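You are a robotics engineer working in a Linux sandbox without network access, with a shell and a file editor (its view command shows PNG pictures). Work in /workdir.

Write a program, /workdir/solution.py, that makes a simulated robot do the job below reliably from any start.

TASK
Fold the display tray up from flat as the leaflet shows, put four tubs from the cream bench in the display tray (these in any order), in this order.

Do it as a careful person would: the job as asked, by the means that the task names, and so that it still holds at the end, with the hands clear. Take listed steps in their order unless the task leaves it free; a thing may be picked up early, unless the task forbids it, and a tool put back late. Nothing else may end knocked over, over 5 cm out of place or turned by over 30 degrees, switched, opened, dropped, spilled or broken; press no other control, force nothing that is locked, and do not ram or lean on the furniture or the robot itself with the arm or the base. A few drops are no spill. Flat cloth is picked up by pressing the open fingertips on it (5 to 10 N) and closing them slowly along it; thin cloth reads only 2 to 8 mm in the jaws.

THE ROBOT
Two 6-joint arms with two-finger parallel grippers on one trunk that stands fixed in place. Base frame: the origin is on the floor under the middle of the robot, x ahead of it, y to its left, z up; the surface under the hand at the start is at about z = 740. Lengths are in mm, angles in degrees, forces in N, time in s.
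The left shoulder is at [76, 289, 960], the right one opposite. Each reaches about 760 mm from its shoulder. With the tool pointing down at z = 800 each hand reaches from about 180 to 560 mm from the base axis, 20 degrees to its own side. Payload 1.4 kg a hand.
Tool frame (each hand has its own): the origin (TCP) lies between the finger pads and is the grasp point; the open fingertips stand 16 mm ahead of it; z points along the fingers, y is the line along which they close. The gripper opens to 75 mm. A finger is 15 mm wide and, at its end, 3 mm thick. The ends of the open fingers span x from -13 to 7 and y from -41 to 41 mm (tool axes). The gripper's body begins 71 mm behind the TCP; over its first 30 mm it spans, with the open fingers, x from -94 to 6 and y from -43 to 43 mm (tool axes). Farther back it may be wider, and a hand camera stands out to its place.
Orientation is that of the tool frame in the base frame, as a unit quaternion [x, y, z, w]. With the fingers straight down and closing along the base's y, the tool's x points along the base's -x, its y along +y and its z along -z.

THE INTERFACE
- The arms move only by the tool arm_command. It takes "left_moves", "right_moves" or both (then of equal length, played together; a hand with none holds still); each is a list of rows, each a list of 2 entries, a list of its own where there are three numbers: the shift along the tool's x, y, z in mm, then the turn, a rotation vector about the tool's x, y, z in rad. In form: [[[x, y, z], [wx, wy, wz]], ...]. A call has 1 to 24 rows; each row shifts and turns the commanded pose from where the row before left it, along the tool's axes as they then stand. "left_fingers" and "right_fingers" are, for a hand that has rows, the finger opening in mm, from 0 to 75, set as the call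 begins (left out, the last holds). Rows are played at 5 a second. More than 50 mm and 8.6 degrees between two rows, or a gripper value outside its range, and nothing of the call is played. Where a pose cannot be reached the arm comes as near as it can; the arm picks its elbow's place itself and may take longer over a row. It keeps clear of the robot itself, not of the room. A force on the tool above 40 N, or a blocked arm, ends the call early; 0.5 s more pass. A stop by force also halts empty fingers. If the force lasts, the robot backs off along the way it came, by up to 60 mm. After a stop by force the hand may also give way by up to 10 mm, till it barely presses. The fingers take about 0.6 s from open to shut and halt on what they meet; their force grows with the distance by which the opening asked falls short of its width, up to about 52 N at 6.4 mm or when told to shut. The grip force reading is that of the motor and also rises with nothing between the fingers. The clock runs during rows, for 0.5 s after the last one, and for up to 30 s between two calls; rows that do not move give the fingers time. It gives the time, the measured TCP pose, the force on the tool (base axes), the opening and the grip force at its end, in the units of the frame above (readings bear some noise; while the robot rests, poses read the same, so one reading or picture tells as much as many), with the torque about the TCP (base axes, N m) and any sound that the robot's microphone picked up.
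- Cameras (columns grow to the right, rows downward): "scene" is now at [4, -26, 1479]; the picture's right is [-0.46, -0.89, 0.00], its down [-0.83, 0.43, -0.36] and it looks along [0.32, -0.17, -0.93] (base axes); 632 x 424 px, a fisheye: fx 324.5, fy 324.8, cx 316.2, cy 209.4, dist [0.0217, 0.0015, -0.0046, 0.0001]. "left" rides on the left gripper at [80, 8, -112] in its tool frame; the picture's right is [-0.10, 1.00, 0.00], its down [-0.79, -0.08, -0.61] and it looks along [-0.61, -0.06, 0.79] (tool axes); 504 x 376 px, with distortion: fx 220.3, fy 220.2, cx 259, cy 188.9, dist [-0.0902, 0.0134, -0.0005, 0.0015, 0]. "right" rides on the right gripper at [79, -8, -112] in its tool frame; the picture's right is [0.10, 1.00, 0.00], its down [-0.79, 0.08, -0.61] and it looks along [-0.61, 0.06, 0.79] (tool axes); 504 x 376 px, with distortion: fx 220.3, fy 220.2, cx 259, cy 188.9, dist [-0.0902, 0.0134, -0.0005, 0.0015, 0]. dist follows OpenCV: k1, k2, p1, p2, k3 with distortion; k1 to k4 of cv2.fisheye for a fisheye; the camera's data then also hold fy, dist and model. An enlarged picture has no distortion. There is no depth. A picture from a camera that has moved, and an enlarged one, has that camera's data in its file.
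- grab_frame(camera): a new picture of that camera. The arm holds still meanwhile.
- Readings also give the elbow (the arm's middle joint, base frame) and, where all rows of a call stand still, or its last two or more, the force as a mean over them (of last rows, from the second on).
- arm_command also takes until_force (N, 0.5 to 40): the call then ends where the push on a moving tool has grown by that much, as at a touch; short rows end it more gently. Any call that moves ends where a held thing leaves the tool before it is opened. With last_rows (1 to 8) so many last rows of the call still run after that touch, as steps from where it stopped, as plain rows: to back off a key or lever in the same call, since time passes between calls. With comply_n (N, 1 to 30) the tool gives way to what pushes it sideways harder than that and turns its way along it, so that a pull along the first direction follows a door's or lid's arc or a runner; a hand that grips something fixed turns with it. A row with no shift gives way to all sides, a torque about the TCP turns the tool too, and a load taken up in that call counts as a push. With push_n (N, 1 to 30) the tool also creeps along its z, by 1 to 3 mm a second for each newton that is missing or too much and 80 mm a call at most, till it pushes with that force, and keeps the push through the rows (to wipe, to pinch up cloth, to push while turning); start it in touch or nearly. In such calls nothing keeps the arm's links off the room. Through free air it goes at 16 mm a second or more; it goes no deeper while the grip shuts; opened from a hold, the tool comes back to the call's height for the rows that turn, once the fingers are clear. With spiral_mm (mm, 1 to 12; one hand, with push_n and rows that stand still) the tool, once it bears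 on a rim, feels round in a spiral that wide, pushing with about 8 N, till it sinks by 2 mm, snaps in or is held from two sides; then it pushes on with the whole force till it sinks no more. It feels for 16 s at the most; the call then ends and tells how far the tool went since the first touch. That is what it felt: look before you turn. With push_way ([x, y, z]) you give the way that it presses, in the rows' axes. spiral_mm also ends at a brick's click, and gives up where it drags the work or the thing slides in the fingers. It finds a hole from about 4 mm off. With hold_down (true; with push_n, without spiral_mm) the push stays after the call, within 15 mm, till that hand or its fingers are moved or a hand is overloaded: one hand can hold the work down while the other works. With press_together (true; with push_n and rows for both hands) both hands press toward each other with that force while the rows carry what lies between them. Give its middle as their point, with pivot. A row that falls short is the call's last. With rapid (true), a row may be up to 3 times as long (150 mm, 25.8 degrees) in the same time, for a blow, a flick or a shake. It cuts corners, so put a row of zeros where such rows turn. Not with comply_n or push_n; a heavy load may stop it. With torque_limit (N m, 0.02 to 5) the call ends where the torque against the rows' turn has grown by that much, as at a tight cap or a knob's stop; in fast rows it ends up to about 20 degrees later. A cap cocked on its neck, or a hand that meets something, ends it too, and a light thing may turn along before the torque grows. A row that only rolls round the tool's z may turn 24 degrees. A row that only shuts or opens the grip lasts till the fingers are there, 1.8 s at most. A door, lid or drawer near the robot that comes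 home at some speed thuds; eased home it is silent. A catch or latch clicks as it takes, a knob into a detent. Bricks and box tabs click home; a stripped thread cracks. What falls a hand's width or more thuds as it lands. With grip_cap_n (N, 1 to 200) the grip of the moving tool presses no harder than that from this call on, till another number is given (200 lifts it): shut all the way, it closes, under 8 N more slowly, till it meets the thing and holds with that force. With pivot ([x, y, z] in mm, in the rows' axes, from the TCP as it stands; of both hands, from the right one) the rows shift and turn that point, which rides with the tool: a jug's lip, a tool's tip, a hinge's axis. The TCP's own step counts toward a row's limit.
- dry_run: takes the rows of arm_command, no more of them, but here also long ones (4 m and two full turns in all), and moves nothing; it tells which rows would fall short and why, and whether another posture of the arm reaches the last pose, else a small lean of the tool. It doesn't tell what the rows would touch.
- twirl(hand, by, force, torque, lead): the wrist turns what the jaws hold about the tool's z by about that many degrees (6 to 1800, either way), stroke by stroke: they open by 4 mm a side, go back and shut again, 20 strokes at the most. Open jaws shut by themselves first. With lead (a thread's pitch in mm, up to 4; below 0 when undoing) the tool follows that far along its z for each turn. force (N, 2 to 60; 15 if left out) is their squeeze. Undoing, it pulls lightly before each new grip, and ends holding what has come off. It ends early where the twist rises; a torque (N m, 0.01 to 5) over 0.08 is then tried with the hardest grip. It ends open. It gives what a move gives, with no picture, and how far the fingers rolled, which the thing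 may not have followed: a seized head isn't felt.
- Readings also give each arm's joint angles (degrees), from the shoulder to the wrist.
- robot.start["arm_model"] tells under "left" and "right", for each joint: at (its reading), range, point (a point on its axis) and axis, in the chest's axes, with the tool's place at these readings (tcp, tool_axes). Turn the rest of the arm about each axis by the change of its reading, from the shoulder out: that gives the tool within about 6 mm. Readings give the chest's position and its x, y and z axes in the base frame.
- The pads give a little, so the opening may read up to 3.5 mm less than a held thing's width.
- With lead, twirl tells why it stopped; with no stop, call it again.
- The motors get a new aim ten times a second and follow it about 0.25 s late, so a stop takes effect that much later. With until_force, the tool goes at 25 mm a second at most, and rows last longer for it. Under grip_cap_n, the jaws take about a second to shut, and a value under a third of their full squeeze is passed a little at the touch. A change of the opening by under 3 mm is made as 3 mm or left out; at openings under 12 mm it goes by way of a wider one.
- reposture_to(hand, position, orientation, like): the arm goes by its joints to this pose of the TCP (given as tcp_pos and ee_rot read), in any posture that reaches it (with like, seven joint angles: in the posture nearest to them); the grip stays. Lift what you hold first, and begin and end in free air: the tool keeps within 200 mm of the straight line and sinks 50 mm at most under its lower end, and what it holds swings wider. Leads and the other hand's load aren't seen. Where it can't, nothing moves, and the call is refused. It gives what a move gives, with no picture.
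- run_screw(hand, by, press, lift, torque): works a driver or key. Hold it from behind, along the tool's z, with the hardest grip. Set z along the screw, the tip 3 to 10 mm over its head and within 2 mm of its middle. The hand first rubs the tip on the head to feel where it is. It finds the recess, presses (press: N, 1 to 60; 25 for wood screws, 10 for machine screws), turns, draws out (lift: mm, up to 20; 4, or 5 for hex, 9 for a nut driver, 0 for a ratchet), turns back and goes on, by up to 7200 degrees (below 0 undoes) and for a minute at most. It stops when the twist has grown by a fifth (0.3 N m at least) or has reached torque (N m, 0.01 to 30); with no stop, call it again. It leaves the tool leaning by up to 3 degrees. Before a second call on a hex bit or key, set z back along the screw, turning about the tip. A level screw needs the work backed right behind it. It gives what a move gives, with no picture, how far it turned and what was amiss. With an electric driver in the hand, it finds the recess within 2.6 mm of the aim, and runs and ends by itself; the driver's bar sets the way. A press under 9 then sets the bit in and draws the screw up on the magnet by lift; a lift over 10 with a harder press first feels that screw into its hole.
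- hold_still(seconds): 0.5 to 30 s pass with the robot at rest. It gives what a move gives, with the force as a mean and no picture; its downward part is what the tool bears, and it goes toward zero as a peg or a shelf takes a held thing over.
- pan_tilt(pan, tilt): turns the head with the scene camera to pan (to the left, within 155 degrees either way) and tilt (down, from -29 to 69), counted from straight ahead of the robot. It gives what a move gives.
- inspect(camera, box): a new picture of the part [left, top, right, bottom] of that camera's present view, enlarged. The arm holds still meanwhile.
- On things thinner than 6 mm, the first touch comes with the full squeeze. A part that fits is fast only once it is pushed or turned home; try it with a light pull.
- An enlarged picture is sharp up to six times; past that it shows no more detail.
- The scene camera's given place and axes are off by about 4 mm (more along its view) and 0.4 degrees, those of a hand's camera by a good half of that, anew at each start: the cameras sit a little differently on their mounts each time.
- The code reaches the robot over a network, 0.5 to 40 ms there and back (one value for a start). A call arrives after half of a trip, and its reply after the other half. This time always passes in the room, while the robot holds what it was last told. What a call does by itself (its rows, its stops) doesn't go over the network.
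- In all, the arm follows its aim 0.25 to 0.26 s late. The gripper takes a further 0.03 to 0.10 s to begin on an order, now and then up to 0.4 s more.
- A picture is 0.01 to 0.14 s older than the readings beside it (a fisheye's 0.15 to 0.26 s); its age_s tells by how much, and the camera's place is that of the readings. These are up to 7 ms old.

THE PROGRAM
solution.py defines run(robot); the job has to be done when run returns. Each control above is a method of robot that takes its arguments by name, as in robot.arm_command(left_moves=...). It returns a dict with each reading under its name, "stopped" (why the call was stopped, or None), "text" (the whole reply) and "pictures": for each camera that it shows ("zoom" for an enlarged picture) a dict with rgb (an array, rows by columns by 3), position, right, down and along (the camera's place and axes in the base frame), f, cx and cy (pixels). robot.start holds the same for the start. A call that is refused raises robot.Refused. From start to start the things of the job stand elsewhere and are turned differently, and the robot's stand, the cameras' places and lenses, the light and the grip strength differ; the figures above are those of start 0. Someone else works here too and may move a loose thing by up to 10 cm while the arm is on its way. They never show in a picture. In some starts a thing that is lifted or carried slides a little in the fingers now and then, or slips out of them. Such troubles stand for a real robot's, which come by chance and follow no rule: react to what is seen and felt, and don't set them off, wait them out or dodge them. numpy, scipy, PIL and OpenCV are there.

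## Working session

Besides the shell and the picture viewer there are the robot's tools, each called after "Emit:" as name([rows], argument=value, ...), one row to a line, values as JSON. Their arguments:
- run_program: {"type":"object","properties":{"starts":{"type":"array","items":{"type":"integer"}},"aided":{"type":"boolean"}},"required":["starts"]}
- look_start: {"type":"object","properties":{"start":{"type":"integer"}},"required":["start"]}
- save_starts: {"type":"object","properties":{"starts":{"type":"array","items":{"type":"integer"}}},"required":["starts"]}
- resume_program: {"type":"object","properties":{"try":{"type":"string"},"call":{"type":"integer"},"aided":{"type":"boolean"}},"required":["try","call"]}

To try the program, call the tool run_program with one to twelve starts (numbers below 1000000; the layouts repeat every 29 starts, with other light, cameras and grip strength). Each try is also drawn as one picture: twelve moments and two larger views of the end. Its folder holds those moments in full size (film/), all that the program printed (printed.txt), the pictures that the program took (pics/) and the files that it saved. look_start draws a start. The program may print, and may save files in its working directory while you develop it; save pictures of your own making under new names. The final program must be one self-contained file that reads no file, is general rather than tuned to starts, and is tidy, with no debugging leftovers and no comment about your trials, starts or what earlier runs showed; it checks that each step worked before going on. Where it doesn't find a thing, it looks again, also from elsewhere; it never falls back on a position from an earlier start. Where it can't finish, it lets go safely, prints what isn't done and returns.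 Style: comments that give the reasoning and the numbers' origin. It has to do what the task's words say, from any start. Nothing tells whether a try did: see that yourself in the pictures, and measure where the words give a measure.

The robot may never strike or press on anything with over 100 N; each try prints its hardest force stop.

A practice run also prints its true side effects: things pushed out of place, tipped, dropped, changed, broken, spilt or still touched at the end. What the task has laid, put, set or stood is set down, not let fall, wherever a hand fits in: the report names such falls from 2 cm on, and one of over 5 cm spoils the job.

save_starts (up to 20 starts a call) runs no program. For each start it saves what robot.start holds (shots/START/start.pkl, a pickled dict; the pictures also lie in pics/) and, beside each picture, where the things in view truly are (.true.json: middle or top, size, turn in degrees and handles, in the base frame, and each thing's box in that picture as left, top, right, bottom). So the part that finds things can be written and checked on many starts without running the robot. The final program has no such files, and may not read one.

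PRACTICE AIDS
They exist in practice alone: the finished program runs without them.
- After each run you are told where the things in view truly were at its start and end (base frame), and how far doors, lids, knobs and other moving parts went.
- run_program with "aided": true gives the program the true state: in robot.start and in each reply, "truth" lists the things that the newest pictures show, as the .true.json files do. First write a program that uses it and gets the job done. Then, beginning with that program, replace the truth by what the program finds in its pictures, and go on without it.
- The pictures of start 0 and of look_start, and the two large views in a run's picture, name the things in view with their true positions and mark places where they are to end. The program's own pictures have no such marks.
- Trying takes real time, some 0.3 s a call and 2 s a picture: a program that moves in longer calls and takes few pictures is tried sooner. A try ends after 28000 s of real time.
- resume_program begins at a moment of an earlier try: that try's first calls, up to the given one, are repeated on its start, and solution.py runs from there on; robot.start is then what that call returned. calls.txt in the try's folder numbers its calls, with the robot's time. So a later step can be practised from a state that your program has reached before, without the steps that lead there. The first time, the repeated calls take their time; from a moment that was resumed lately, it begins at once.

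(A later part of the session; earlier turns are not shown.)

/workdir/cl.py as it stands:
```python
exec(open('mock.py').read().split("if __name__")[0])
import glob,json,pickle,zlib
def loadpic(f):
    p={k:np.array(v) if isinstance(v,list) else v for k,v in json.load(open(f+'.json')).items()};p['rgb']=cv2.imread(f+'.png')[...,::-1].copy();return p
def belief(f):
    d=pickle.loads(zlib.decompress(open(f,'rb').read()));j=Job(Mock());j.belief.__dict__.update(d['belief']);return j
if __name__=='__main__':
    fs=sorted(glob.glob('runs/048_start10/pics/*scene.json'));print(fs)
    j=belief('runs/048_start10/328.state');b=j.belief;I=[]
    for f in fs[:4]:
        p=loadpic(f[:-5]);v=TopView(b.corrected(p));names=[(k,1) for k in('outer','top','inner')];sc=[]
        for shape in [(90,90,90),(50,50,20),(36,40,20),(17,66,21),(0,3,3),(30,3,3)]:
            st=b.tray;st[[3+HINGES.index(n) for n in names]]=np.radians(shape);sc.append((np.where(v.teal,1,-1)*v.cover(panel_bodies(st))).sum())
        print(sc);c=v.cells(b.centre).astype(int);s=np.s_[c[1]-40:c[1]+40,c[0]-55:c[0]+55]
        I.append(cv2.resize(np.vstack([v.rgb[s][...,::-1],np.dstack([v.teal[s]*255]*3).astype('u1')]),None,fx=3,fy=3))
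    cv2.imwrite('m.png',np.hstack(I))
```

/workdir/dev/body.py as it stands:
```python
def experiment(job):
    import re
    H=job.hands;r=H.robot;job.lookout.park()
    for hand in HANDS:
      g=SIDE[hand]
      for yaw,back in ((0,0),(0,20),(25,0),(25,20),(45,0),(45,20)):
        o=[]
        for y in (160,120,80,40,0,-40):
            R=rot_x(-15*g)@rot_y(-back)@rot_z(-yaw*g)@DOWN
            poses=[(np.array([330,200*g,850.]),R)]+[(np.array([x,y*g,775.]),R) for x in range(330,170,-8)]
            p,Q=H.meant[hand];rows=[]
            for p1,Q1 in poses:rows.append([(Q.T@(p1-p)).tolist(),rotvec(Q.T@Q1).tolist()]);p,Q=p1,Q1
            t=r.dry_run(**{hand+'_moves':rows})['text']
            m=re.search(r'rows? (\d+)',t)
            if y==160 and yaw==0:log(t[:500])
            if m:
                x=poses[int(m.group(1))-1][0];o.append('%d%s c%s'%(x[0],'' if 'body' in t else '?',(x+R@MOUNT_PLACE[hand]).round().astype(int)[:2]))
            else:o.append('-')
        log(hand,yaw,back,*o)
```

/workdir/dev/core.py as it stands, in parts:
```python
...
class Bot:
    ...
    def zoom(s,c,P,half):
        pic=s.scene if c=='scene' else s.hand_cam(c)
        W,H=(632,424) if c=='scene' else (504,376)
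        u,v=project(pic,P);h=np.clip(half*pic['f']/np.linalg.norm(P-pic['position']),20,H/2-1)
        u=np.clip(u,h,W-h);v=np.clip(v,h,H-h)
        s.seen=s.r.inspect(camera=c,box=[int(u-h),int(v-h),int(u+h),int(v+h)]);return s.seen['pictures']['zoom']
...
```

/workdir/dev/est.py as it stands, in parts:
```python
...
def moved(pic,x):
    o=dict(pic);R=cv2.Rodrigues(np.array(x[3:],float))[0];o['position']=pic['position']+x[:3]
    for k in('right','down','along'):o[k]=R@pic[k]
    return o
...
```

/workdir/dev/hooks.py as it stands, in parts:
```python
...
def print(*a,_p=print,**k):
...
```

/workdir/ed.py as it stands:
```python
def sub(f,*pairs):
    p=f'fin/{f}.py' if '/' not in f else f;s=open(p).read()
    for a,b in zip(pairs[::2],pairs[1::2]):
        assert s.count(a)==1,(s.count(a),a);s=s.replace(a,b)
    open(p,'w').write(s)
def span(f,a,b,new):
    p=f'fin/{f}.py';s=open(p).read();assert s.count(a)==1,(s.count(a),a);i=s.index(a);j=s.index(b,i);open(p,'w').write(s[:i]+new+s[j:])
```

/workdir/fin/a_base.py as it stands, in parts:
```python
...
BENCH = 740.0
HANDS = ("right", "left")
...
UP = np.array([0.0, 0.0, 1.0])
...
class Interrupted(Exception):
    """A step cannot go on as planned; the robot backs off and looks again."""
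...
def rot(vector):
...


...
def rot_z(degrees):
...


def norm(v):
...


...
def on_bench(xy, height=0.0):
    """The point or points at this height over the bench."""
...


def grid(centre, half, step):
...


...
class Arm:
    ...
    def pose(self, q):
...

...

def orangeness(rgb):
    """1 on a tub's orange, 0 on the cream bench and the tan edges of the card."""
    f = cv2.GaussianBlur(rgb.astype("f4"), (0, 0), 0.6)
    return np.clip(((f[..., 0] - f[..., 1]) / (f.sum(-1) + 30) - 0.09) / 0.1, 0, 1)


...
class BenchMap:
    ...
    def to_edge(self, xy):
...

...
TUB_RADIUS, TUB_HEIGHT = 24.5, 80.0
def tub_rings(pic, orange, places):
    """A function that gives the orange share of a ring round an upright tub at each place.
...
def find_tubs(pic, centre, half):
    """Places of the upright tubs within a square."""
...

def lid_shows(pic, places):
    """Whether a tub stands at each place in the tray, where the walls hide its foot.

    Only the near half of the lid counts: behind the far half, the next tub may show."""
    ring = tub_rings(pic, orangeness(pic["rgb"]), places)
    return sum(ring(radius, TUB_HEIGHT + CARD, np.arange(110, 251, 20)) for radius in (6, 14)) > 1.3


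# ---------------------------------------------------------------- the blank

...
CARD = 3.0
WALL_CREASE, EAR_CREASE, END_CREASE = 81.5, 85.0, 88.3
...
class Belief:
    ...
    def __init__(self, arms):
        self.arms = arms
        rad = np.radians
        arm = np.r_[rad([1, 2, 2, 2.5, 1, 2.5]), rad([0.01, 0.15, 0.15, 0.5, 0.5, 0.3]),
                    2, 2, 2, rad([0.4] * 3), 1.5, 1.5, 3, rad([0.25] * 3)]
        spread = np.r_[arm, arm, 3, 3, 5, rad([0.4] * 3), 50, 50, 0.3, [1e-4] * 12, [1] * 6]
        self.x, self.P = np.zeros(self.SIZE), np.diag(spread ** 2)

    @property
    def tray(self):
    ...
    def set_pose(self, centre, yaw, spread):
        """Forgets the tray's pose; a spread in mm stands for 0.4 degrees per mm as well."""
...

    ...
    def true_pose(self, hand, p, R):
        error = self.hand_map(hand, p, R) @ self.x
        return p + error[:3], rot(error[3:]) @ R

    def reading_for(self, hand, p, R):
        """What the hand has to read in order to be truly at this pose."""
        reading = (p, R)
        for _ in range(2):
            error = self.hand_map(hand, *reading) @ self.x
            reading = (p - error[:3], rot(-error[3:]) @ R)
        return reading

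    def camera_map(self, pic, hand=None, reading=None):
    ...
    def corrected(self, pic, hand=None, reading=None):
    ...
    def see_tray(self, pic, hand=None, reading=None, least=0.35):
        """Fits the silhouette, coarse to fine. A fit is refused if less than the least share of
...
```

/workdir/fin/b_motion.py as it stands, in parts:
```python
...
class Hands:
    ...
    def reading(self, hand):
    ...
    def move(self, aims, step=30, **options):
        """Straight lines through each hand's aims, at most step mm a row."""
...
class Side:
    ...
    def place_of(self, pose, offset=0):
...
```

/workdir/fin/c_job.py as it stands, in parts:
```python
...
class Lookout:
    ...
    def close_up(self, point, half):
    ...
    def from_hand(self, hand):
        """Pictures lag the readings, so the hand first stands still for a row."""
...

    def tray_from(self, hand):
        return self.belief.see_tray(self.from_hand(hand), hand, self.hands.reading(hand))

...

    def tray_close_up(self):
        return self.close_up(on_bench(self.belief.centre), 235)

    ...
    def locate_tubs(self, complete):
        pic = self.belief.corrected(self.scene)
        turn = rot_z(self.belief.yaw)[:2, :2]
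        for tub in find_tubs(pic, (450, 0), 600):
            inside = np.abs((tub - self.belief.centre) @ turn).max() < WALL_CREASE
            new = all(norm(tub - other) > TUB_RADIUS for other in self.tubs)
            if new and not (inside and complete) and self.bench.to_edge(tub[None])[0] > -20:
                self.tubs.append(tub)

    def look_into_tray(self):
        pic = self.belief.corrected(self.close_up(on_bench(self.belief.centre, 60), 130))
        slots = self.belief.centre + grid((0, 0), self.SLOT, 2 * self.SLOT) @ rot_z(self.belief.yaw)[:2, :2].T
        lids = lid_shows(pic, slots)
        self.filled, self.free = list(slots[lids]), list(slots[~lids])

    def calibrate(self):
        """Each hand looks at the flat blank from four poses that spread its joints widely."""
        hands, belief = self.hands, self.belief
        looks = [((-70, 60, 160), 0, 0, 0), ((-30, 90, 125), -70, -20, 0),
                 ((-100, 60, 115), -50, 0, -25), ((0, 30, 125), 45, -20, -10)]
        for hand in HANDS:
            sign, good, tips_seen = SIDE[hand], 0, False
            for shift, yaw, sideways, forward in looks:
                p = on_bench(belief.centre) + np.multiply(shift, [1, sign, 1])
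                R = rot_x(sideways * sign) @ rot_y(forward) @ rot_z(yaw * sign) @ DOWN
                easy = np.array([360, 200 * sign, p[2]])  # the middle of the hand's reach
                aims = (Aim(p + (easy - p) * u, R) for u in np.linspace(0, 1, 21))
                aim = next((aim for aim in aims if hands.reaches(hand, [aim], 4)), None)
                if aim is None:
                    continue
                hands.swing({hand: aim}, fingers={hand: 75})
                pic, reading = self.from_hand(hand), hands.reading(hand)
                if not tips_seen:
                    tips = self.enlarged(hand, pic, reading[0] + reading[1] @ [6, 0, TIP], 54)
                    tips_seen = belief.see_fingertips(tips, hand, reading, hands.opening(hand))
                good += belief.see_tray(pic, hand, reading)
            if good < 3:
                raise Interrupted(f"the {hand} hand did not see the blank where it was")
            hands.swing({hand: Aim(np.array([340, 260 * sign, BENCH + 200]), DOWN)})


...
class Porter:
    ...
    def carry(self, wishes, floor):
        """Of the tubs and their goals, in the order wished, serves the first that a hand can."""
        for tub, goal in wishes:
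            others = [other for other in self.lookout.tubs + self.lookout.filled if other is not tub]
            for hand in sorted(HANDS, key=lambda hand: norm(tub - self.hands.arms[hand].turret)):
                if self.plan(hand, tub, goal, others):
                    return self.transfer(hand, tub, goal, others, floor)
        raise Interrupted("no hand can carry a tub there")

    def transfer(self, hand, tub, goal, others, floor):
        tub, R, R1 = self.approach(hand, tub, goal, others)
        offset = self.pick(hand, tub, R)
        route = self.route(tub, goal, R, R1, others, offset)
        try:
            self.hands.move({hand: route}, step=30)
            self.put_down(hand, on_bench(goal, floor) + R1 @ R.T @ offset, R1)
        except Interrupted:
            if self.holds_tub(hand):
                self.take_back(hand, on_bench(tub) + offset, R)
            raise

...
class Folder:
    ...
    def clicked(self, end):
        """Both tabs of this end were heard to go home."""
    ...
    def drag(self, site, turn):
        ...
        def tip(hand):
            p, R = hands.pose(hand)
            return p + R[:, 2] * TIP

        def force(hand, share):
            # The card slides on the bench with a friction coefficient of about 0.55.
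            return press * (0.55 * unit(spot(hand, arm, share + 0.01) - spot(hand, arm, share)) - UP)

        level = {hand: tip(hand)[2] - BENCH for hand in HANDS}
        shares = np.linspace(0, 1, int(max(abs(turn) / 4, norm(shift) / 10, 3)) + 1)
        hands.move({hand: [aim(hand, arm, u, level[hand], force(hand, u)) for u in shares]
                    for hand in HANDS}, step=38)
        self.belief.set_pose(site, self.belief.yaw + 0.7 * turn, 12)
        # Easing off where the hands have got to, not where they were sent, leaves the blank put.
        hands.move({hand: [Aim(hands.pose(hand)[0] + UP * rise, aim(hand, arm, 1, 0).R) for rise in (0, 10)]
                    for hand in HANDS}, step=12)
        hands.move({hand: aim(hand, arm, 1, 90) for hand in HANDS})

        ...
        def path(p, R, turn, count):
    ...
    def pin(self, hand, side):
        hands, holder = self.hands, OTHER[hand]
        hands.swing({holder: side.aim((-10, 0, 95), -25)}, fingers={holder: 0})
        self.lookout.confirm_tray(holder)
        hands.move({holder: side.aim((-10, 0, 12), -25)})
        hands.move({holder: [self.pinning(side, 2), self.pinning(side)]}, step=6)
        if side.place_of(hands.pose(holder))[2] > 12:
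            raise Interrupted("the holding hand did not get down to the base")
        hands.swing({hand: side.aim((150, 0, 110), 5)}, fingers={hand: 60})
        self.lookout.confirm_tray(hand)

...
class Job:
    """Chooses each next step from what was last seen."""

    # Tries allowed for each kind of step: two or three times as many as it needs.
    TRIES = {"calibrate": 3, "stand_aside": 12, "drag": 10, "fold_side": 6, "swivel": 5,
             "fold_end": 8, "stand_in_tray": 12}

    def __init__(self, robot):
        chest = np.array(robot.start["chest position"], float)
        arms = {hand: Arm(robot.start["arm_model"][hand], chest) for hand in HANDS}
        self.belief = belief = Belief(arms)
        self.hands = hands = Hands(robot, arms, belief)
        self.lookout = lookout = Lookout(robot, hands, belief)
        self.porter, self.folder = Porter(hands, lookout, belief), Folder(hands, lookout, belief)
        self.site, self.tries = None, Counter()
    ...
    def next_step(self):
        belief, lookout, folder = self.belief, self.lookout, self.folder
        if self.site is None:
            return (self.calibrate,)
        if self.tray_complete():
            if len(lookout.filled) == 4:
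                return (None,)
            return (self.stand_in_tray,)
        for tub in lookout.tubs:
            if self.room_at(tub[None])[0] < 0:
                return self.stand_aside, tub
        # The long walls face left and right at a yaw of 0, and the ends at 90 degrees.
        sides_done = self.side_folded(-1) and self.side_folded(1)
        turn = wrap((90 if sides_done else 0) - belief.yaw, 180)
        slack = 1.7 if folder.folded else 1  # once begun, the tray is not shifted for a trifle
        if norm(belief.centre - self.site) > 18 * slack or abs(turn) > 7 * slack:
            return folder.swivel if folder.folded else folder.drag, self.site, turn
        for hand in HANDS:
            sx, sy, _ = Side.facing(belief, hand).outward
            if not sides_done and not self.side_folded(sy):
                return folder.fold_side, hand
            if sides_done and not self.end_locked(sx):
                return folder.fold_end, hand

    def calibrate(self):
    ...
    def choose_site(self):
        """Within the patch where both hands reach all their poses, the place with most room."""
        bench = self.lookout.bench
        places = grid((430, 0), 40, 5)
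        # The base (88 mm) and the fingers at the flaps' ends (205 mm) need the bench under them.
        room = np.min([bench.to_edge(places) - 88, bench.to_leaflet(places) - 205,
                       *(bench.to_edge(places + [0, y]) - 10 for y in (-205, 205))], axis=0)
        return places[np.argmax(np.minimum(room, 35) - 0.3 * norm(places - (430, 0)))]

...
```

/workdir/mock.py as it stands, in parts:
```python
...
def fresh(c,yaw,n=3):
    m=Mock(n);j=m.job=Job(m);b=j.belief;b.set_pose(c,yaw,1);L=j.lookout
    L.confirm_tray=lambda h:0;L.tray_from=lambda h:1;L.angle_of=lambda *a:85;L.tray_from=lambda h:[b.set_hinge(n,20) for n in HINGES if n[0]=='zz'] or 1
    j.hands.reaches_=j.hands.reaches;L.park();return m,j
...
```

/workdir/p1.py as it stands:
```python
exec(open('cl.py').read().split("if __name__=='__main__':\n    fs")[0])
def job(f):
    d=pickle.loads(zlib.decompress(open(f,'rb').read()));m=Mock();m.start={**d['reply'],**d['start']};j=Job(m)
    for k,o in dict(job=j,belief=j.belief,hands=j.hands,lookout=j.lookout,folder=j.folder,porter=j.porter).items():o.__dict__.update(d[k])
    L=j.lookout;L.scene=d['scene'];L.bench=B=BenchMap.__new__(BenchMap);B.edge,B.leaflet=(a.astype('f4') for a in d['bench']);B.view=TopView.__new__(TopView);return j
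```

```bash
cd /workdir && python3 - <<'E'
from ed import *
# colour
sub('a_base','''def orangeness(rgb):
    """1 on a tub's orange, 0 on the cream bench and the tan edges of the card."""
    f = cv2.GaussianBlur(rgb.astype("f4"), (0, 0), 0.6)
    return np.clip(((f[..., 0] - f[..., 1]) / (f.sum(-1) + 30) - 0.09) / 0.1, 0, 1)
''','''def redness(rgb):
    """0.2 on a tub's orange and 0.15 in its glare; 0 on the cream bench and below that on teal."""
    f = cv2.GaussianBlur(rgb.astype("f4"), (0, 0), 0.6)
    return (f[..., 0] - f[..., 1]) / (f.sum(-1) + 30)


def orangeness(rgb):
    """1 on a tub's orange, 0 on the bench, the brown floor and the tan edges of the card."""
    return np.clip((redness(rgb) - 0.09) / 0.08, 0, 1)
''')
s=open('fin/a_base.py').read();i=s.index('def lid_shows');j=s.index('# ---------------------------------------------------------------- the blank')
s=s[:i]+'''def find_lids(pic, centre):
    """Places of the upright tubs in the tray, whose walls hide their feet.

    A lid is a disc that is reddish all over, and the label has a teal band 15 mm below it."""
    places, top = grid(centre, 80, 2), TUB_HEIGHT + CARD
    ring = tub_rings(pic, (redness(pic["rgb"]) > 0.06).astype("f4"), places)
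    fit = np.min([ring(radius, top, np.arange(0, 360, 15)) for radius in (7, 14, 21)], axis=0)
    fit -= 0.5 * ring(TUB_RADIUS, top - 15, np.arange(130, 231, 10))
    lids = []
    while fit.max() > 0.8:
        near = norm(places - places[fit.argmax()]) < 42
        lids.append(places[near & (fit > fit.max() - 0.05)].mean(0))
        fit[near] = 0
    return lids


'''+s[j:];open('fin/a_base.py','w').write(s)
# touch
sub('a_base','''        self.x, self.P = np.zeros(self.SIZE), np.diag(spread ** 2)
''','''        self.x, self.P = np.zeros(self.SIZE), np.diag(spread ** 2)
        self.rise = dict.fromkeys(HANDS, 0.0)  # of the fingertips over where the pictures put them
''')
sub('a_base','''        return p + error[:3], rot(error[3:]) @ R
''','''        return p + error[:3] + UP * self.rise[hand], rot(error[3:]) @ R
''')
sub('a_base','''            reading = (p - error[:3], rot(-error[3:]) @ R)
        return reading
''','''            reading = (p - error[:3] - UP * self.rise[hand], rot(-error[3:]) @ R)
        return reading

    def feel_height(self, hand, believed, known):
        """The pictures leave the fingertips' height 2 mm in doubt, and a touch only 1 mm."""
        self.rise[hand] += 0.7 * np.clip(known - believed, -5, 5)
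''')
sub('c_job','''        level = {hand: tip(hand)[2] - BENCH for hand in HANDS}
''','''        for hand in HANDS:
            self.belief.feel_height(hand, tip(hand)[2] - BENCH, CARD)
        level = {hand: tip(hand)[2] - BENCH for hand in HANDS}
''')
sub('c_job','''        if side.place_of(hands.pose(holder))[2] > 12:
            raise Interrupted("the holding hand did not get down to the base")
''','''        height = side.place_of(hands.pose(holder))[2]
        if height > 12:
            raise Interrupted("the holding hand did not get down to the base")
        self.belief.feel_height(holder, height, CARD - 3.3)  # the slanting fingers bend by 3.3 mm
''')
# tubs in the tray
span('c_job','    def look_into_tray(self):','    def calibrate(self):\n        """Each','''    def look_into_tray(self):
        """A tub 15 mm off its slot is in the next one's way, and so counts as still to be placed."""
        centre, turn = self.belief.centre, rot_z(self.belief.yaw)[:2, :2]
        slots = centre + grid((0, 0), self.SLOT, 2 * self.SLOT) @ turn.T
        lids = find_lids(self.belief.corrected(self.close_up(on_bench(centre, 60), 130)), centre)
        lids = [lid for lid in lids if self.in_tray(lid)]
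        for lid in lids:
            (self.filled if len(lids) == 4 or norm(slots - lid).min() < 15 else self.tubs).append(lid)
        self.free = [slot for slot in slots if all(norm(slot - lid) > 15 for lid in self.filled)]

    def in_tray(self, place):
        return np.abs((place - self.belief.centre) @ rot_z(self.belief.yaw)[:2, :2]).max() < WALL_CREASE

''')
sub('c_job','''        pic = self.belief.corrected(self.scene)
        turn = rot_z(self.belief.yaw)[:2, :2]
        for tub in find_tubs(pic, (450, 0), 600):
            inside = np.abs((tub - self.belief.centre) @ turn).max() < WALL_CREASE
            new = all(norm(tub - other) > TUB_RADIUS for other in self.tubs)
            if new and not (inside and complete) and self.bench.to_edge(tub[None])[0] > -20:
''','''        for tub in find_tubs(self.belief.corrected(self.scene), (450, 0), 600):
            new = all(norm(tub - other) > TUB_RADIUS for other in self.tubs)
            if new and not (complete and self.in_tray(tub)) and self.bench.to_edge(tub[None])[0] > -20:
''')
sub('c_job','''            for hand in sorted(HANDS, key=lambda hand: norm(tub - self.hands.arms[hand].turret)):
''','''            if any(norm(goal - other) < 2 * TUB_RADIUS + 6 for other in others):
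                continue
            for hand in sorted(HANDS, key=lambda hand: norm(tub - self.hands.arms[hand].turret)):
''')
# site
sub('c_job','''        places = grid((430, 0), 40, 5)
''','''        places = grid((440, 0), 75, 5)
        places = places[(places[:, 0] > self.NEAREST + 5) & (places[:, 0] < 475)]
''')
sub('c_job','0.3 * norm(places - (430, 0)))]','0.3 * norm(places - (440, 0)))]')
sub('c_job','''             "fold_end": 8, "stand_in_tray": 12}
''','''             "fold_end": 10, "stand_in_tray": 12}
    # At the near ears the hand's camera is 232 mm nearer than the tray's middle, and the robot's
    # stand keeps it 188 mm off.
    NEAREST = 420
''')
sub('c_job','''        if norm(belief.centre - self.site) > 18 * slack or abs(turn) > 7 * slack:
''','''        too_near = not sides_done and belief.centre[0] < self.NEAREST
        if too_near or norm(belief.centre - self.site) > 18 * slack or abs(turn) > 7 * slack:
''')
sub('c_job','(places[:, 0] > self.NEAREST + 5)','(places[:, 0] >= self.NEAREST + 10)')
E
cat > l1.py <<'E'
exec(open('p1.py').read())
import os
for d in sorted(glob.glob('runs/05[1-7]_start*')):
    st=sorted(glob.glob(d+'/*.state'),key=lambda f:int(os.path.basename(f)[:-6]))
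    if not st:continue
    try:j=job(st[-1])
    except Exception as e:continue
    if not(j.folder.clicked(1) and j.folder.clicked(-1)):continue
    b=j.belief;o=[]
    for f in sorted(glob.glob(d+'/pics/*zoom.json'))[-7::2]:
        pic=b.corrected(loadpic(f[:-5]));L=find_lids(pic,b.centre);o.append(len(L))
    print(d,o,*[(l-b.centre).round() for l in L])
E
python3 l1.py; sed -n 27,60p mock.py
```

```text
runs/051_start1 [1, 2, 3, 4] [ 30. -39.] [-41. -37.] [-40.  38.] [32. 41.]
runs/051_start4 [1, 2, 3, 4] [-38. -36.] [ 27. -31.] [-39.  32.] [29. 39.]
runs/055_start2 [0, 0, 0, 0]
runs/056_start2 [0, 0, 0, 0]
runs/057_start0 [1, 2, 3, 4] [-39. -39.] [ 32. -37.] [-40.  34.] [33. 40.]
runs/057_start11 [3, 3, 3, 3] [ 25. -37.] [-42.  36.] [27. 36.]
runs/057_start2 [1, 2, 3, 4] [ 34. -39.] [-39. -36.] [-41.  33.] [34. 35.]
runs/057_start24 [1, 2, 3, 4] [ 26. -41.] [32. 34.] [-38.  35.] [-40. -32.]
runs/057_start5 [1, 2, 3, 4] [-41. -37.] [ 34. -28.] [-43.  32.] [29. 38.]
runs/057_start9 [1, 2, 3, 4] [ 32. -38.] [-38. -36.] [-39.  35.] [30. 38.]
  for cx in(365,450,470,490):
    for cy in(0,50):
      for dyaw in (-8,8):
        m,j=fresh((cx,cy),dyaw);err=''
        try:
            for h in HANDS:j.folder.fold_side(h);j.lookout.park()
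            j.folder.swivel(np.array([cx,cy]),90);j.lookout.park();j.belief.set_pose((cx,cy),90+dyaw,1)
            for h in HANDS:j.folder.fold_end(h);j.lookout.park();e=Side.facing(j.belief,h).outward[0];j.belief.set_hinge(('outer',e),48);j.belief.set_hinge(('top',e),48);j.folder.fold_end(h);j.lookout.park()
        except Interrupted as e:err=str(e)
        print(cx,cy,round(m.t),err,' '.join('%s/%s=%.0f'%(*k,v) for k,v in m.worst.items() if v<5))
```

```bash
cd /workdir && python3 - <<'E'
from ed import *
sub('c_job','''            self.hands.move({hand: route}, step=30)
''','''            self.hands.move({hand: route}, step=30)
            if self.lookout.in_tray(goal):
                expected = self.belief.centre
                self.lookout.confirm_tray(hand, least=0.2)
                goal = goal + self.belief.centre - expected
''')
span('c_job','    def tray_from(self, hand):','    def tray_close_up','''    def tray_from(self, hand, least=0.35):
        return self.belief.see_tray(self.from_hand(hand), hand, self.hands.reading(hand), least)

    def confirm_tray(self, hand, least=0.35):
        """Refines the tray's pose from close by, and notices if it has been moved."""
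        self.belief.set_pose(self.belief.centre, self.belief.yaw, 3)
        if not self.tray_from(hand, least) and not self.belief.see_tray(self.tray_close_up(), least=least):
            raise Interrupted("the tray is not where it was")

''')
s=open('mock.py').read().replace("L.confirm_tray=lambda h:0;","b.feel_height=lambda *a:0;L.confirm_tray=lambda h,**k:0;").replace("for cx in(365,450,470,490)","for cx in(420,450,485)").replace("for cy in(0,50)","for cy in(0,60,90)");open('mock.py','w').write(s)
E
python3 mock.py
```

```text
420 0 414  
420 0 413  
420 60 415  
420 60 416  
420 90 417  park/l=5 swivel/l=4
420 90 417  
450 0 416  swivel/r=1
450 0 416  swivel/l=1
450 60 419  
450 60 418  
450 90 425  fold_ear/r=5
450 90 424  
485 0 422  
485 0 422  
485 60 428  
485 60 428  
485 90 434  fold_ear/l=5
485 90 432  fold_ear/r=4
```

```bash
cd /workdir && python3 mk.py
```

```text
(no output)
```

Emit:
run_program(starts=[8,17,3,10,13,14,15,16,18,19,20,21], aided=true)

```text
start 8: the program ran to its end; ended at 649 s after 434 calls; force stops 0; side effects: none; picture: runs/062_start8/film.png
truly, at the start (base frame, mm): display tray middle [368.0, -29.0, 741.0], turned -99.0 degrees; tub middle [289.0, -279.0, 780.0], turned -121.0 degrees; display tray inside top [371.0, -30.0, 743.0], turned -99.0 degrees; tub middle [495.0, -346.0, 780.0], turned -50.0 degrees; tub middle [410.0, 278.0, 780.0], turned -86.0 degrees; tub middle [298.0, 280.0, 780.0], turned -54.0 degrees; display tray right wall top middle [346.0, -167.0, 741.0], turned to 0.0 degrees (shut 90.0, open 0.0); display tray right outer wall middle [350.0, -140.0, 741.0], turned to 0.0 degrees (shut 90.0, open 0.0); display tray right inner wall middle [342.0, -194.0, 741.0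], turned to 0.0 degrees (shut 90.0, open 0.0); display tray right front ear middle [246.0, -133.0, 741.0], turned to 0.0 degrees (shut 90.0, open 0.0); display tray left front ear middle [283.0, 107.0, 741.0], turned to 0.0 degrees (shut 90.0, open 0.0); display tray front wall middle [263.0, -13.0, 741.0], turned to 0.0 degrees (shut 90.0, open 0.0); display tray left outer wall middle [385.0, 82.0, 741.0], turned to 0.0 degrees (shut 90.0, open 0.0); display tray left wall top middle [389.0, 109.0, 741.0], turned to 0.0 degrees (shut 90.0, open 0.0); display tray left inner wall middle [393.0, 136.0, 741.0], turned to 0.0 degrees (shut 90.0, open 0.0); display tray right back ear middle [452.0, -165.0, 741.0], turned to 0.0 degrees (shut 90.0, open 0.0)
truly, at the end (base frame, mm): display tray middle [462.0, 72.0, 741.0], turned 90.0 degrees; tub middle [499.0, 106.0, 783.0], turned -106.0 degrees; display tray inside top [458.0, 72.0, 743.0], turned 90.0 degrees; tub middle [492.0, 37.0, 783.0], turned -131.0 degrees; tub middle [424.0, 34.0, 783.0], turned -134.0 degrees; tub middle [424.0, 100.0, 783.0], turned -16.0 degrees; display tray right back ear middle [417.0, 158.0, 765.0], turned to 89.7 degrees (shut 90.0, open 0.0); display tray right wall top middle [462.0, 157.0, 789.0], turned to 94.3 degrees (shut 90.0, open 0.0); display tray right outer wall middle [462.0, 161.0, 766.0], turned to 89.4 degrees (shut 90.0, open 0.0); display tray right inner wall middle [462.0, 153.0, 765.0], turned to 84.9 degrees (shut 90.0, open 0.0); display tray back wall middle [380.0, 73.0, 766.0], turned to 89.4 degrees (shut 90.0, open 0.0)
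truly, parts that move: display tray right wall top turns from 90 (shut) to 0 (open) degrees: 0 at the start, -0.1 to 100 on the way, 94.3 at the end; display tray right outer wall turns from 90 (shut) to 0 (open) degrees: 0 at the start, 0 to 90.5 on the way, 89.4 at the end; display tray right inner wall turns from 90 (shut) to 0 (open) degrees: 0 at the start, 0 to 108.9 on the way, 84.9 at the end; display tray right front ear turns from 90 (shut) to 0 (open) degrees: 0 at the start, -78.7 to 162 on the way, 89.7 at the end; display tray left front ear turns from 90 (shut) to 0 (open) degrees: 0 at the start, -78.7 to 166.1 on the way, 89.6 at the end; display tray front wall turns from 90 (shut) to 0 (open) degrees: 0 at the start, -0.1 to 161.1 on the way, 89.4 at the end; display tray left outer wall turns from 90 (shut) to 0 (open) degrees: 0 at the start, -0.6 to 93.5 on the way, 89.4 at the end; display tray left wall top turns from 90 (shut) to 0 (open) degrees: 0 at the start, -1.4 to 99.8 on the way, 85.4 at the end
Done: the tray is folded and locked, and the four tubs stand in it.

start 17: the program ran to its end; ended at 594 s after 396 calls; force stops 0; side effects: none; picture: runs/062_start17/film.png
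truly, at the start (base frame, mm): display tray middle [516.0, 101.0, 741.0], turned 123.0 degrees; tub middle [523.0, -199.0, 780.0], turned -52.0 degrees; display tray inside top [512.0, 99.0, 743.0], turned 123.0 degrees; tub middle [625.0, -159.0, 780.0], turned -12.0 degrees; tub middle [301.0, 40.0, 780.0], turned -56.0 degrees; tub middle [362.0, 317.0, 780.0], turned -43.0 degrees; display tray right inner wall middle [425.0, 241.0, 741.0], turned to 0.0 degrees (shut 90.0, open 0.0); display tray right back ear middle [362.0, 146.0, 741.0], turned to 0.0 degrees (shut 90.0, open 0.0); display tray right wall top middle [439.0, 218.0, 741.0], turned to 0.0 degrees (shut 90.0, open 0.0); display tray right outer wall middle [454.0, 195.0, 741.0], turned to 0.0 degrees (shut 90.0, open 0.0); display tray right front ear middle [537.0, 260.0, 741.0], turned to 0.0 degrees (shut 90.0, open 0.0); display tray back wall middle [427.0, 43.0, 741.0], turned to 0.0 degrees (shut 90.0, open 0.0); display tray front wall middle [604.0, 159.0, 741.0], turned to 0.0 degrees (shut 90.0, open 0.0); display tray left outer wall middle [577.0, 7.0, 741.0], turned to 0.0 degrees (shut 90.0, open 0.0); display tray left back ear middle [495.0, -58.0, 741.0], turned to 0.0 degrees (shut 90.0, open 0.0); display tray left wall top middle [592.0, -16.0, 741.0], turned to 0.0 degrees (shut 90.0, open 0.0)
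truly, at the end (base frame, mm): display tray middle [496.0, 21.0, 741.0], turned -90.0 degrees; tub middle [457.0, 59.0, 783.0], turned -28.0 degrees; display tray inside top [500.0, 21.0, 743.0], turned -90.0 degrees; tub middle [452.0, -20.0, 783.0], turned -59.0 degrees; tub middle [526.0, -19.0, 783.0], turned 6.0 degrees; tub middle [528.0, 57.0, 783.0], turned -62.0 degrees; display tray left front ear middle [450.0, 106.0, 765.0], turned to 89.7 degrees (shut 90.0, open 0.0)
truly, parts that move: display tray right inner wall turns from 90 (shut) to 0 (open) degrees: 0 at the start, 0 to 111.9 on the way, 87 at the end; display tray right back ear turns from 90 (shut) to 0 (open) degrees: 0 at the start, -78.8 to 162.2 on the way, 89.6 at the end; display tray right wall top turns from 90 (shut) to 0 (open) degrees: 0 at the start, 0 to 99.2 on the way, 92.2 at the end; display tray right outer wall turns from 90 (shut) to 0 (open) degrees: 0 at the start, 0 to 91.3 on the way, 89.4 at the end; display tray right front ear turns from 90 (shut) to 0 (open) degrees: 0 at the start, -78.7 to 161.4 on the way, 89.7 at the end; display tray back wall turns from 90 (shut) to 0 (open) degrees: 0 at the start, -0.1 to 161.2 on the way, 89.4 at the end; display tray front wall turns from 90 (shut) to 0 (open) degrees: 0 at the start, -0.1 to 161.1 on the way, 89.4 at the end; display tray left outer wall turns from 90 (shut) to 0 (open) degrees: 0 at the start, 0 to 90.5 on the way, 89.4 at the end
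swivel was interrupted: a pose is out of reach
Done: the tray is folded and locked, and the four tubs stand in it.

start 3: the program ran to its end; ended at 508 s after 340 calls; force stops 0; side effects: none; picture: runs/062_start3/film.png
truly, at the start (base frame, mm): display tray middle [435.0, -38.0, 741.0], turned 167.0 degrees; tub middle [502.0, 242.0, 780.0], turned -120.0 degrees; display tray inside top [434.0, -42.0, 743.0], turned 167.0 degrees; tub middle [570.0, -294.0, 780.0], turned -97.0 degrees; tub middle [582.0, 367.0, 780.0], turned -109.0 degrees; tub middle [374.0, -246.0, 780.0], turned -115.0 degrees; display tray back wall middle [411.0, -141.0, 741.0], turned to 0.0 degrees (shut 90.0, open 0.0); display tray right back ear middle [293.0, -112.0, 741.0], turned to -0.0 degrees (shut 90.0, open 0.0); display tray right outer wall middle [325.0, -12.0, 741.0], turned to 0.0 degrees (shut 90.0, open 0.0); display tray right wall top middle [299.0, -6.0, 741.0], turned to 0.0 degrees (shut 90.0, open 0.0); display tray left back ear middle [529.0, -168.0, 741.0], turned to 0.0 degrees (shut 90.0, open 0.0); display tray right inner wall middle [273.0, 0.0, 741.0], turned to 0.0 degrees (shut 90.0, open 0.0); display tray left outer wall middle [544.0, -64.0, 741.0], turned to 0.0 degrees (shut 90.0, open 0.0); display tray left wall top middle [571.0, -70.0, 741.0], turned to 0.0 degrees (shut 90.0, open 0.0); display tray front wall middle [459.0, 65.0, 741.0], turned to 0.0 degrees (shut 90.0, open 0.0); display tray left inner wall middle [597.0, -77.0, 741.0], turned to 0.0 degrees (shut 90.0, open 0.0)
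truly, at the end (base frame, mm): display tray middle [446.0, -8.0, 741.0], turned -88.0 degrees; tub middle [417.0, 27.0, 783.0], turned -100.0 degrees; display tray inside top [450.0, -8.0, 743.0], turned -88.0 degrees; tub middle [485.0, -47.0, 783.0], turned -68.0 degrees; tub middle [482.0, 25.0, 783.0], turned -83.0 degrees; tub middle [402.0, -41.0, 783.0], turned -151.0 degrees; display tray right front ear middle [404.0, -94.0, 765.0], turned to 89.7 degrees (shut 90.0, open 0.0); display tray right wall top middle [449.0, -93.0, 790.0], turned to 86.8 degrees (shut 90.0, open 0.0); display tray right outer wall middle [449.0, -96.0, 766.0], turned to 89.4 degrees (shut 90.0, open 0.0); display tray left front ear middle [399.0, 76.0, 765.0], turned to 89.7 degrees (shut 90.0, open 0.0)
truly, parts that move: display tray back wall turns from 90 (shut) to 0 (open) degrees: 0 at the start, -0.1 to 161.1 on the way, 89.4 at the end; display tray right back ear turns from 90 (shut) to 0 (open) degrees: -0 at the start, -78.2 to 160.6 on the way, 89.6 at the end; display tray right outer wall turns from 90 (shut) to 0 (open) degrees: 0 at the start, 0 to 92.6 on the way, 89.4 at the end; display tray right wall top turns from 90 (shut) to 0 (open) degrees: 0 at the start, 0 to 99.2 on the way, 86.8 at the end; display tray left back ear turns from 90 (shut) to 0 (open) degrees: 0 at the start, -78.2 to 168 on the way, 89.7 at the end; display tray right inner wall turns from 90 (shut) to 0 (open) degrees: 0 at the start, 0 to 112.6 on the way, 92.4 at the end; display tray left outer wall turns from 90 (shut) to 0 (open) degrees: 0 at the start, 0 to 90.5 on the way, 89.4 at the end; display tray left wall top turns from 90 (shut) to 0 (open) degrees: 0 at the start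, 0 to 100 on the way, 86.9 at the end
Done: the tray is folded and locked, and the four tubs stand in it.

start 10: the program ran to its end; ended at 538 s after 365 calls; force stops 0; side effects: none; picture: runs/062_start10/film.png
truly, at the start (base frame, mm): display tray middle [474.0, -71.0, 741.0], turned -91.0 degrees; tub middle [500.0, -453.0, 780.0], turned -55.0 degrees; display tray inside top [478.0, -71.0, 743.0], turned -91.0 degrees; tub middle [509.0, 251.0, 780.0], turned -120.0 degrees; tub middle [405.0, 200.0, 780.0], turned -88.0 degrees; tub middle [389.0, -304.0, 780.0], turned -128.0 degrees; display tray right front ear middle [367.0, -190.0, 741.0], turned to 0.0 degrees (shut 90.0, open 0.0); display tray right inner wall middle [470.0, -238.0, 741.0], turned to 0.0 degrees (shut 90.0, open 0.0); display tray right wall top middle [471.0, -211.0, 741.0], turned to 0.0 degrees (shut 90.0, open 0.0)
truly, at the end (base frame, mm): display tray middle [446.0, -9.0, 741.0], turned -88.0 degrees; tub middle [476.0, 31.0, 783.0], turned 172.0 degrees; display tray inside top [450.0, -8.0, 743.0], turned -88.0 degrees; tub middle [475.0, -51.0, 783.0], turned -147.0 degrees; tub middle [408.0, 27.0, 783.0], turned -71.0 degrees; tub middle [407.0, -49.0, 783.0], turned -61.0 degrees; display tray left front ear middle [398.0, 75.0, 765.0], turned to 89.7 degrees (shut 90.0, open 0.0); display tray right front ear middle [404.0, -95.0, 765.0], turned to 89.7 degrees (shut 90.0, open 0.0); display tray left wall top middle [443.0, 77.0, 789.0], turned to 92.2 degrees (shut 90.0, open 0.0)
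truly, parts that move: display tray right front ear turns from 90 (shut) to 0 (open) degrees: 0 at the start, -78.5 to 159.7 on the way, 89.7 at the end; display tray right inner wall turns from 90 (shut) to 0 (open) degrees: 0 at the start, 0 to 110 on the way, 95.1 at the end; display tray right wall top turns from 90 (shut) to 0 (open) degrees: 0 at the start, -0.2 to 99.7 on the way, 84 at the end; display tray right outer wall turns from 90 (shut) to 0 (open) degrees: 0 at the start, -0.1 to 92.5 on the way, 89.4 at the end; display tray front wall turns from 90 (shut) to 0 (open) degrees: 0 at the start, -0.1 to 161.1 on the way, 89.4 at the end; display tray back wall turns from 90 (shut) to 0 (open) degrees: 0 at the start, -0.1 to 161.2 on the way, 89.4 at the end; display tray right back ear turns from 90 (shut) to 0 (open) degrees: 0 at the start, -78.7 to 159.8 on the way, 89.6 at the end; display tray left front ear turns from 90 (shut) to 0 (open) degrees: 0 at the start, -77.7 to 164 on the way, 89.7 at the end
Done: the tray is folded and locked, and the four tubs stand in it.

start 13: the program ran to its end; ended at 571 s after 382 calls; force stops 1, the hardest at 40 N; side effects: none; picture: runs/062_start13/film.png
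truly, at the start (base frame, mm): display tray middle [453.0, 43.0, 741.0], turned 87.0 degrees; tub middle [577.0, 321.0, 780.0], turned -74.0 degrees; display tray inside top [449.0, 43.0, 743.0], turned 87.0 degrees; tub middle [313.0, -179.0, 780.0], turned -107.0 degrees; tub middle [364.0, -347.0, 780.0], turned -69.0 degrees; tub middle [377.0, 340.0, 780.0], turned -93.0 degrees; display tray right back ear middle [355.0, 170.0, 741.0], turned to 0.0 degrees (shut 90.0, open 0.0); display tray right outer wall middle [458.0, 156.0, 741.0], turned to 0.0 degrees (shut 90.0, open 0.0); display tray right wall top middle [460.0, 183.0, 741.0], turned to 0.0 degrees (shut 90.0, open 0.0); display tray right inner wall middle [461.0, 210.0, 741.0], turned to 0.0 degrees (shut 90.0, open 0.0); display tray back wall middle [347.0, 49.0, 741.0], turned to 0.0 degrees (shut 90.0, open 0.0); display tray right front ear middle [563.0, 159.0, 741.0], turned to 0.0 degrees (shut 90.0, open 0.0); display tray front wall middle [558.0, 38.0, 741.0], turned to 0.0 degrees (shut 90.0, open 0.0); display tray left back ear middle [342.0, -73.0, 741.0], turned to 0.0 degrees (shut 90.0, open 0.0); display tray left outer wall middle [447.0, -69.0, 741.0], turned to 0.0 degrees (shut 90.0, open 0.0); display tray left wall top middle [445.0, -96.0, 741.0], turned to 0.0 degrees (shut 90.0, open 0.0)
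truly, at the end (base frame, mm): display tray middle [441.0, 6.0, 741.0], turned -91.0 degrees; tub middle [469.0, -28.0, 783.0], turned -128.0 degrees; display tray inside top [445.0, 6.0, 743.0], turned -91.0 degrees; tub middle [406.0, 33.0, 783.0], turned -99.0 degrees; tub middle [476.0, 42.0, 783.0], turned -156.0 degrees; tub middle [414.0, -30.0, 783.0], turned -53.0 degrees; display tray left front ear middle [398.0, 92.0, 765.0], turned to 89.7 degrees (shut 90.0, open 0.0); display tray left wall top middle [443.0, 91.0, 790.0], turned to 88.8 degrees (shut 90.0, open 0.0); display tray right front ear middle [394.0, -78.0, 765.0], turned to 89.7 degrees (shut 90.0, open 0.0); display tray left outer wall middle [443.0, 94.0, 766.0], turned to 89.4 degrees (shut 90.0, open 0.0); display tray right wall top middle [439.0, -79.0, 789.0], turned to 90.7 degrees (shut 90.0, open 0.0); display tray left inner wall middle [443.0, 87.0, 766.0], turned to 90.3 degrees (shut 90.0, open 0.0)
truly, parts that move: display tray right back ear turns from 90 (shut) to 0 (open) degrees: 0 at the start, -76.8 to 163.2 on the way, 89.6 at the end; display tray right outer wall turns from 90 (shut) to 0 (open) degrees: 0 at the start, 0 to 92.5 on the way, 89.4 at the end; display tray right wall top turns from 90 (shut) to 0 (open) degrees: 0 at the start, -0.7 to 99.2 on the way, 90.7 at the end; display tray right inner wall turns from 90 (shut) to 0 (open) degrees: 0 at the start, -1.4 to 112.9 on the way, 88.5 at the end; display tray back wall turns from 90 (shut) to 0 (open) degrees: 0 at the start, -0.1 to 160.9 on the way, 89.4 at the end; display tray right front ear turns from 90 (shut) to 0 (open) degrees: 0 at the start, -77.8 to 167 on the way, 89.7 at the end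; display tray front wall turns from 90 (shut) to 0 (open) degrees: 0 at the start, -0.1 to 161 on the way, 89.4 at the end; display tray left back ear turns from 90 (shut) to 0 (open) degrees: 0 at the start, -78 to 161.5 on the way, 89.7 at the end
drag was interrupted: stopped in row 8 (left hand): the force on the tool passed its limit at 40 N (the readings are from after the stop); the commanded pose is now the measured one
Done: the tray is folded and locked, and the four tubs stand in it.

start 14: the program ran to its end; ended at 572 s after 379 calls; force stops 0; side effects: none; picture: runs/062_start14/film.png
truly, at the start (base frame, mm): display tray middle [444.0, 29.0, 741.0], turned 95.0 degrees; tub middle [372.0, 295.0, 780.0], turned -91.0 degrees; display tray inside top [440.0, 28.0, 743.0], turned 95.0 degrees; tub middle [352.0, -309.0, 780.0], turned -106.0 degrees; tub middle [566.0, 321.0, 780.0], turned -130.0 degrees; tub middle [571.0, -208.0, 780.0], turned -108.0 degrees; display tray left back ear middle [349.0, -101.0, 741.0], turned to 0.0 degrees (shut 90.0, open 0.0); display tray left wall top middle [455.0, -111.0, 741.0], turned to 0.0 degrees (shut 90.0, open 0.0); display tray left inner wall middle [457.0, -138.0, 741.0], turned to 0.0 degrees (shut 90.0, open 0.0); display tray left outer wall middle [452.0, -84.0, 741.0], turned to 0.0 degrees (shut 90.0, open 0.0); display tray back wall middle [338.0, 20.0, 741.0], turned to 0.0 degrees (shut 90.0, open 0.0); display tray left front ear middle [557.0, -84.0, 741.0], turned to 0.0 degrees (shut 90.0, open 0.0); display tray right back ear middle [330.0, 141.0, 741.0], turned to 0.0 degrees (shut 90.0, open 0.0); display tray front wall middle [549.0, 37.0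, 741.0], turned to 0.0 degrees (shut 90.0, open 0.0); display tray right outer wall middle [435.0, 141.0, 741.0], turned to 0.0 degrees (shut 90.0, open 0.0); display tray right wall top middle [433.0, 168.0, 741.0], turned to 0.0 degrees (shut 90.0, open 0.0)
truly, at the end (base frame, mm): display tray middle [446.0, -11.0, 741.0], turned -88.0 degrees; tub middle [477.0, 23.0, 783.0], turned -59.0 degrees; display tray inside top [450.0, -11.0, 743.0], turned -88.0 degrees; tub middle [416.0, -46.0, 783.0], turned -126.0 degrees; tub middle [418.0, 28.0, 783.0], turned -142.0 degrees; tub middle [484.0, -51.0, 783.0], turned -86.0 degrees; display tray right front ear middle [403.0, -98.0, 765.0], turned to 89.7 degrees (shut 90.0, open 0.0); display tray right wall top middle [449.0, -97.0, 790.0], turned to 88.7 degrees (shut 90.0, open 0.0); display tray left front ear middle [398.0, 72.0, 765.0], turned to 89.7 degrees (shut 90.0, open 0.0); display tray right outer wall middle [449.0, -100.0, 766.0], turned to 89.4 degrees (shut 90.0, open 0.0)
truly, parts that move: display tray left back ear turns from 90 (shut) to 0 (open) degrees: 0 at the start, -77.5 to 170.5 on the way, 89.7 at the end; display tray left wall top turns from 90 (shut) to 0 (open) degrees: 0 at the start, 0 to 100 on the way, 79.6 at the end; display tray left inner wall turns from 90 (shut) to 0 (open) degrees: 0 at the start, 0 to 109.8 on the way, 99.4 at the end; display tray left outer wall turns from 90 (shut) to 0 (open) degrees: 0 at the start, 0 to 90.5 on the way, 89.5 at the end; display tray back wall turns from 90 (shut) to 0 (open) degrees: 0 at the start, -0.1 to 160.9 on the way, 89.3 at the end; display tray left front ear turns from 90 (shut) to 0 (open) degrees: 0 at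 the start, -78.5 to 163.7 on the way, 89.7 at the end; display tray right back ear turns from 90 (shut) to 0 (open) degrees: 0 at the start, -77.5 to 160.4 on the way, 89.6 at the end; display tray front wall turns from 90 (shut) to 0 (open) degrees: 0 at the start, -0.1 to 161.1 on the way, 89.3 at the end
Done: the tray is folded and locked, and the four tubs stand in it.

start 15: the program ran to its end; ended at 589 s after 394 calls; force stops 0; side effects: none; picture: runs/062_start15/film.png
truly, at the start (base frame, mm): display tray middle [403.0, -2.0, 741.0], turned 68.0 degrees; tub middle [292.0, 317.0, 780.0], turned -66.0 degrees; display tray inside top [399.0, 0.0, 743.0], turned 68.0 degrees; tub middle [468.0, -287.0, 780.0], turned -93.0 degrees; tub middle [276.0, -301.0, 780.0], turned -72.0 degrees; tub middle [265.0, 232.0, 780.0], turned -94.0 degrees; display tray right back ear middle [352.0, 150.0, 741.0], turned to 0.0 degrees (shut 90.0, open 0.0); display tray back wall middle [305.0, 39.0, 741.0], turned to 0.0 degrees (shut 90.0, open 0.0); display tray right outer wall middle [445.0, 102.0, 741.0], turned to 0.0 degrees (shut 90.0, open 0.0); display tray left inner wall middle [339.0, -156.0, 741.0], turned to 0.0 degrees (shut 90.0, open 0.0); display tray right wall top middle [456.0, 128.0, 741.0], turned to 0.0 degrees (shut 90.0, open 0.0); display tray left wall top middle [349.0, -131.0, 741.0], turned to 0.0 degrees (shut 90.0, open 0.0); display tray right inner wall middle [466.0, 153.0, 741.0], turned to 0.0 degrees (shut 90.0, open 0.0); display tray left outer wall middle [360.0, -106.0, 741.0], turned to 0.0 degrees (shut 90.0, open 0.0); display tray left back ear middle [260.0, -74.0, 741.0], turned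 to 0.0 degrees (shut 90.0, open 0.0); display tray left front ear middle [453.0, -154.0, 741.0], turned to 0.0 degrees (shut 90.0, open 0.0)
truly, at the end (base frame, mm): display tray middle [436.0, 80.0, 741.0], turned -89.0 degrees; tub middle [409.0, 114.0, 783.0], turned -55.0 degrees; display tray inside top [440.0, 80.0, 743.0], turned -89.0 degrees; tub middle [471.0, 112.0, 783.0], turned -156.0 degrees; tub middle [472.0, 44.0, 783.0], turned -55.0 degrees; tub middle [400.0, 45.0, 783.0], turned 13.0 degrees; display tray left front ear middle [390.0, 164.0, 765.0], turned to 89.7 degrees (shut 90.0, open 0.0); display tray left wall top middle [435.0, 165.0, 790.0], turned to 80.9 degrees (shut 90.0, open 0.0); display tray left outer wall middle [435.0, 168.0, 766.0], turned to 89.5 degrees (shut 90.0, open 0.0); display tray left inner wall middle [435.0, 161.0, 767.0], turned to 98.1 degrees (shut 90.0, open 0.0); display tray front wall middle [354.0, 78.0, 766.0], turned to 89.4 degrees (shut 90.0, open 0.0)
truly, parts that move: display tray right back ear turns from 90 (shut) to 0 (open) degrees: 0 at the start, -78.8 to 165.5 on the way, 89.6 at the end; display tray back wall turns from 90 (shut) to 0 (open) degrees: 0 at the start, -0.1 to 161.2 on the way, 89.4 at the end; display tray right outer wall turns from 90 (shut) to 0 (open) degrees: 0 at the start, 0 to 91.8 on the way, 89.4 at the end; display tray left inner wall turns from 90 (shut) to 0 (open) degrees: 0 at the start, 0 to 110.1 on the way, 98.1 at the end; display tray right wall top turns from 90 (shut) to 0 (open) degrees: 0 at the start, -0.7 to 99.2 on the way, 90.9 at the end; display tray left wall top turns from 90 (shut) to 0 (open) degrees: 0 at the start, 0 to 99.9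 on the way, 80.9 at the end; display tray right inner wall turns from 90 (shut) to 0 (open) degrees: 0 at the start, -0.8 to 110.6 on the way, 88.3 at the end; display tray left outer wall turns from 90 (shut) to 0 (open) degrees: 0 at the start, 0 to 90.5 on the way, 89.5 at the end
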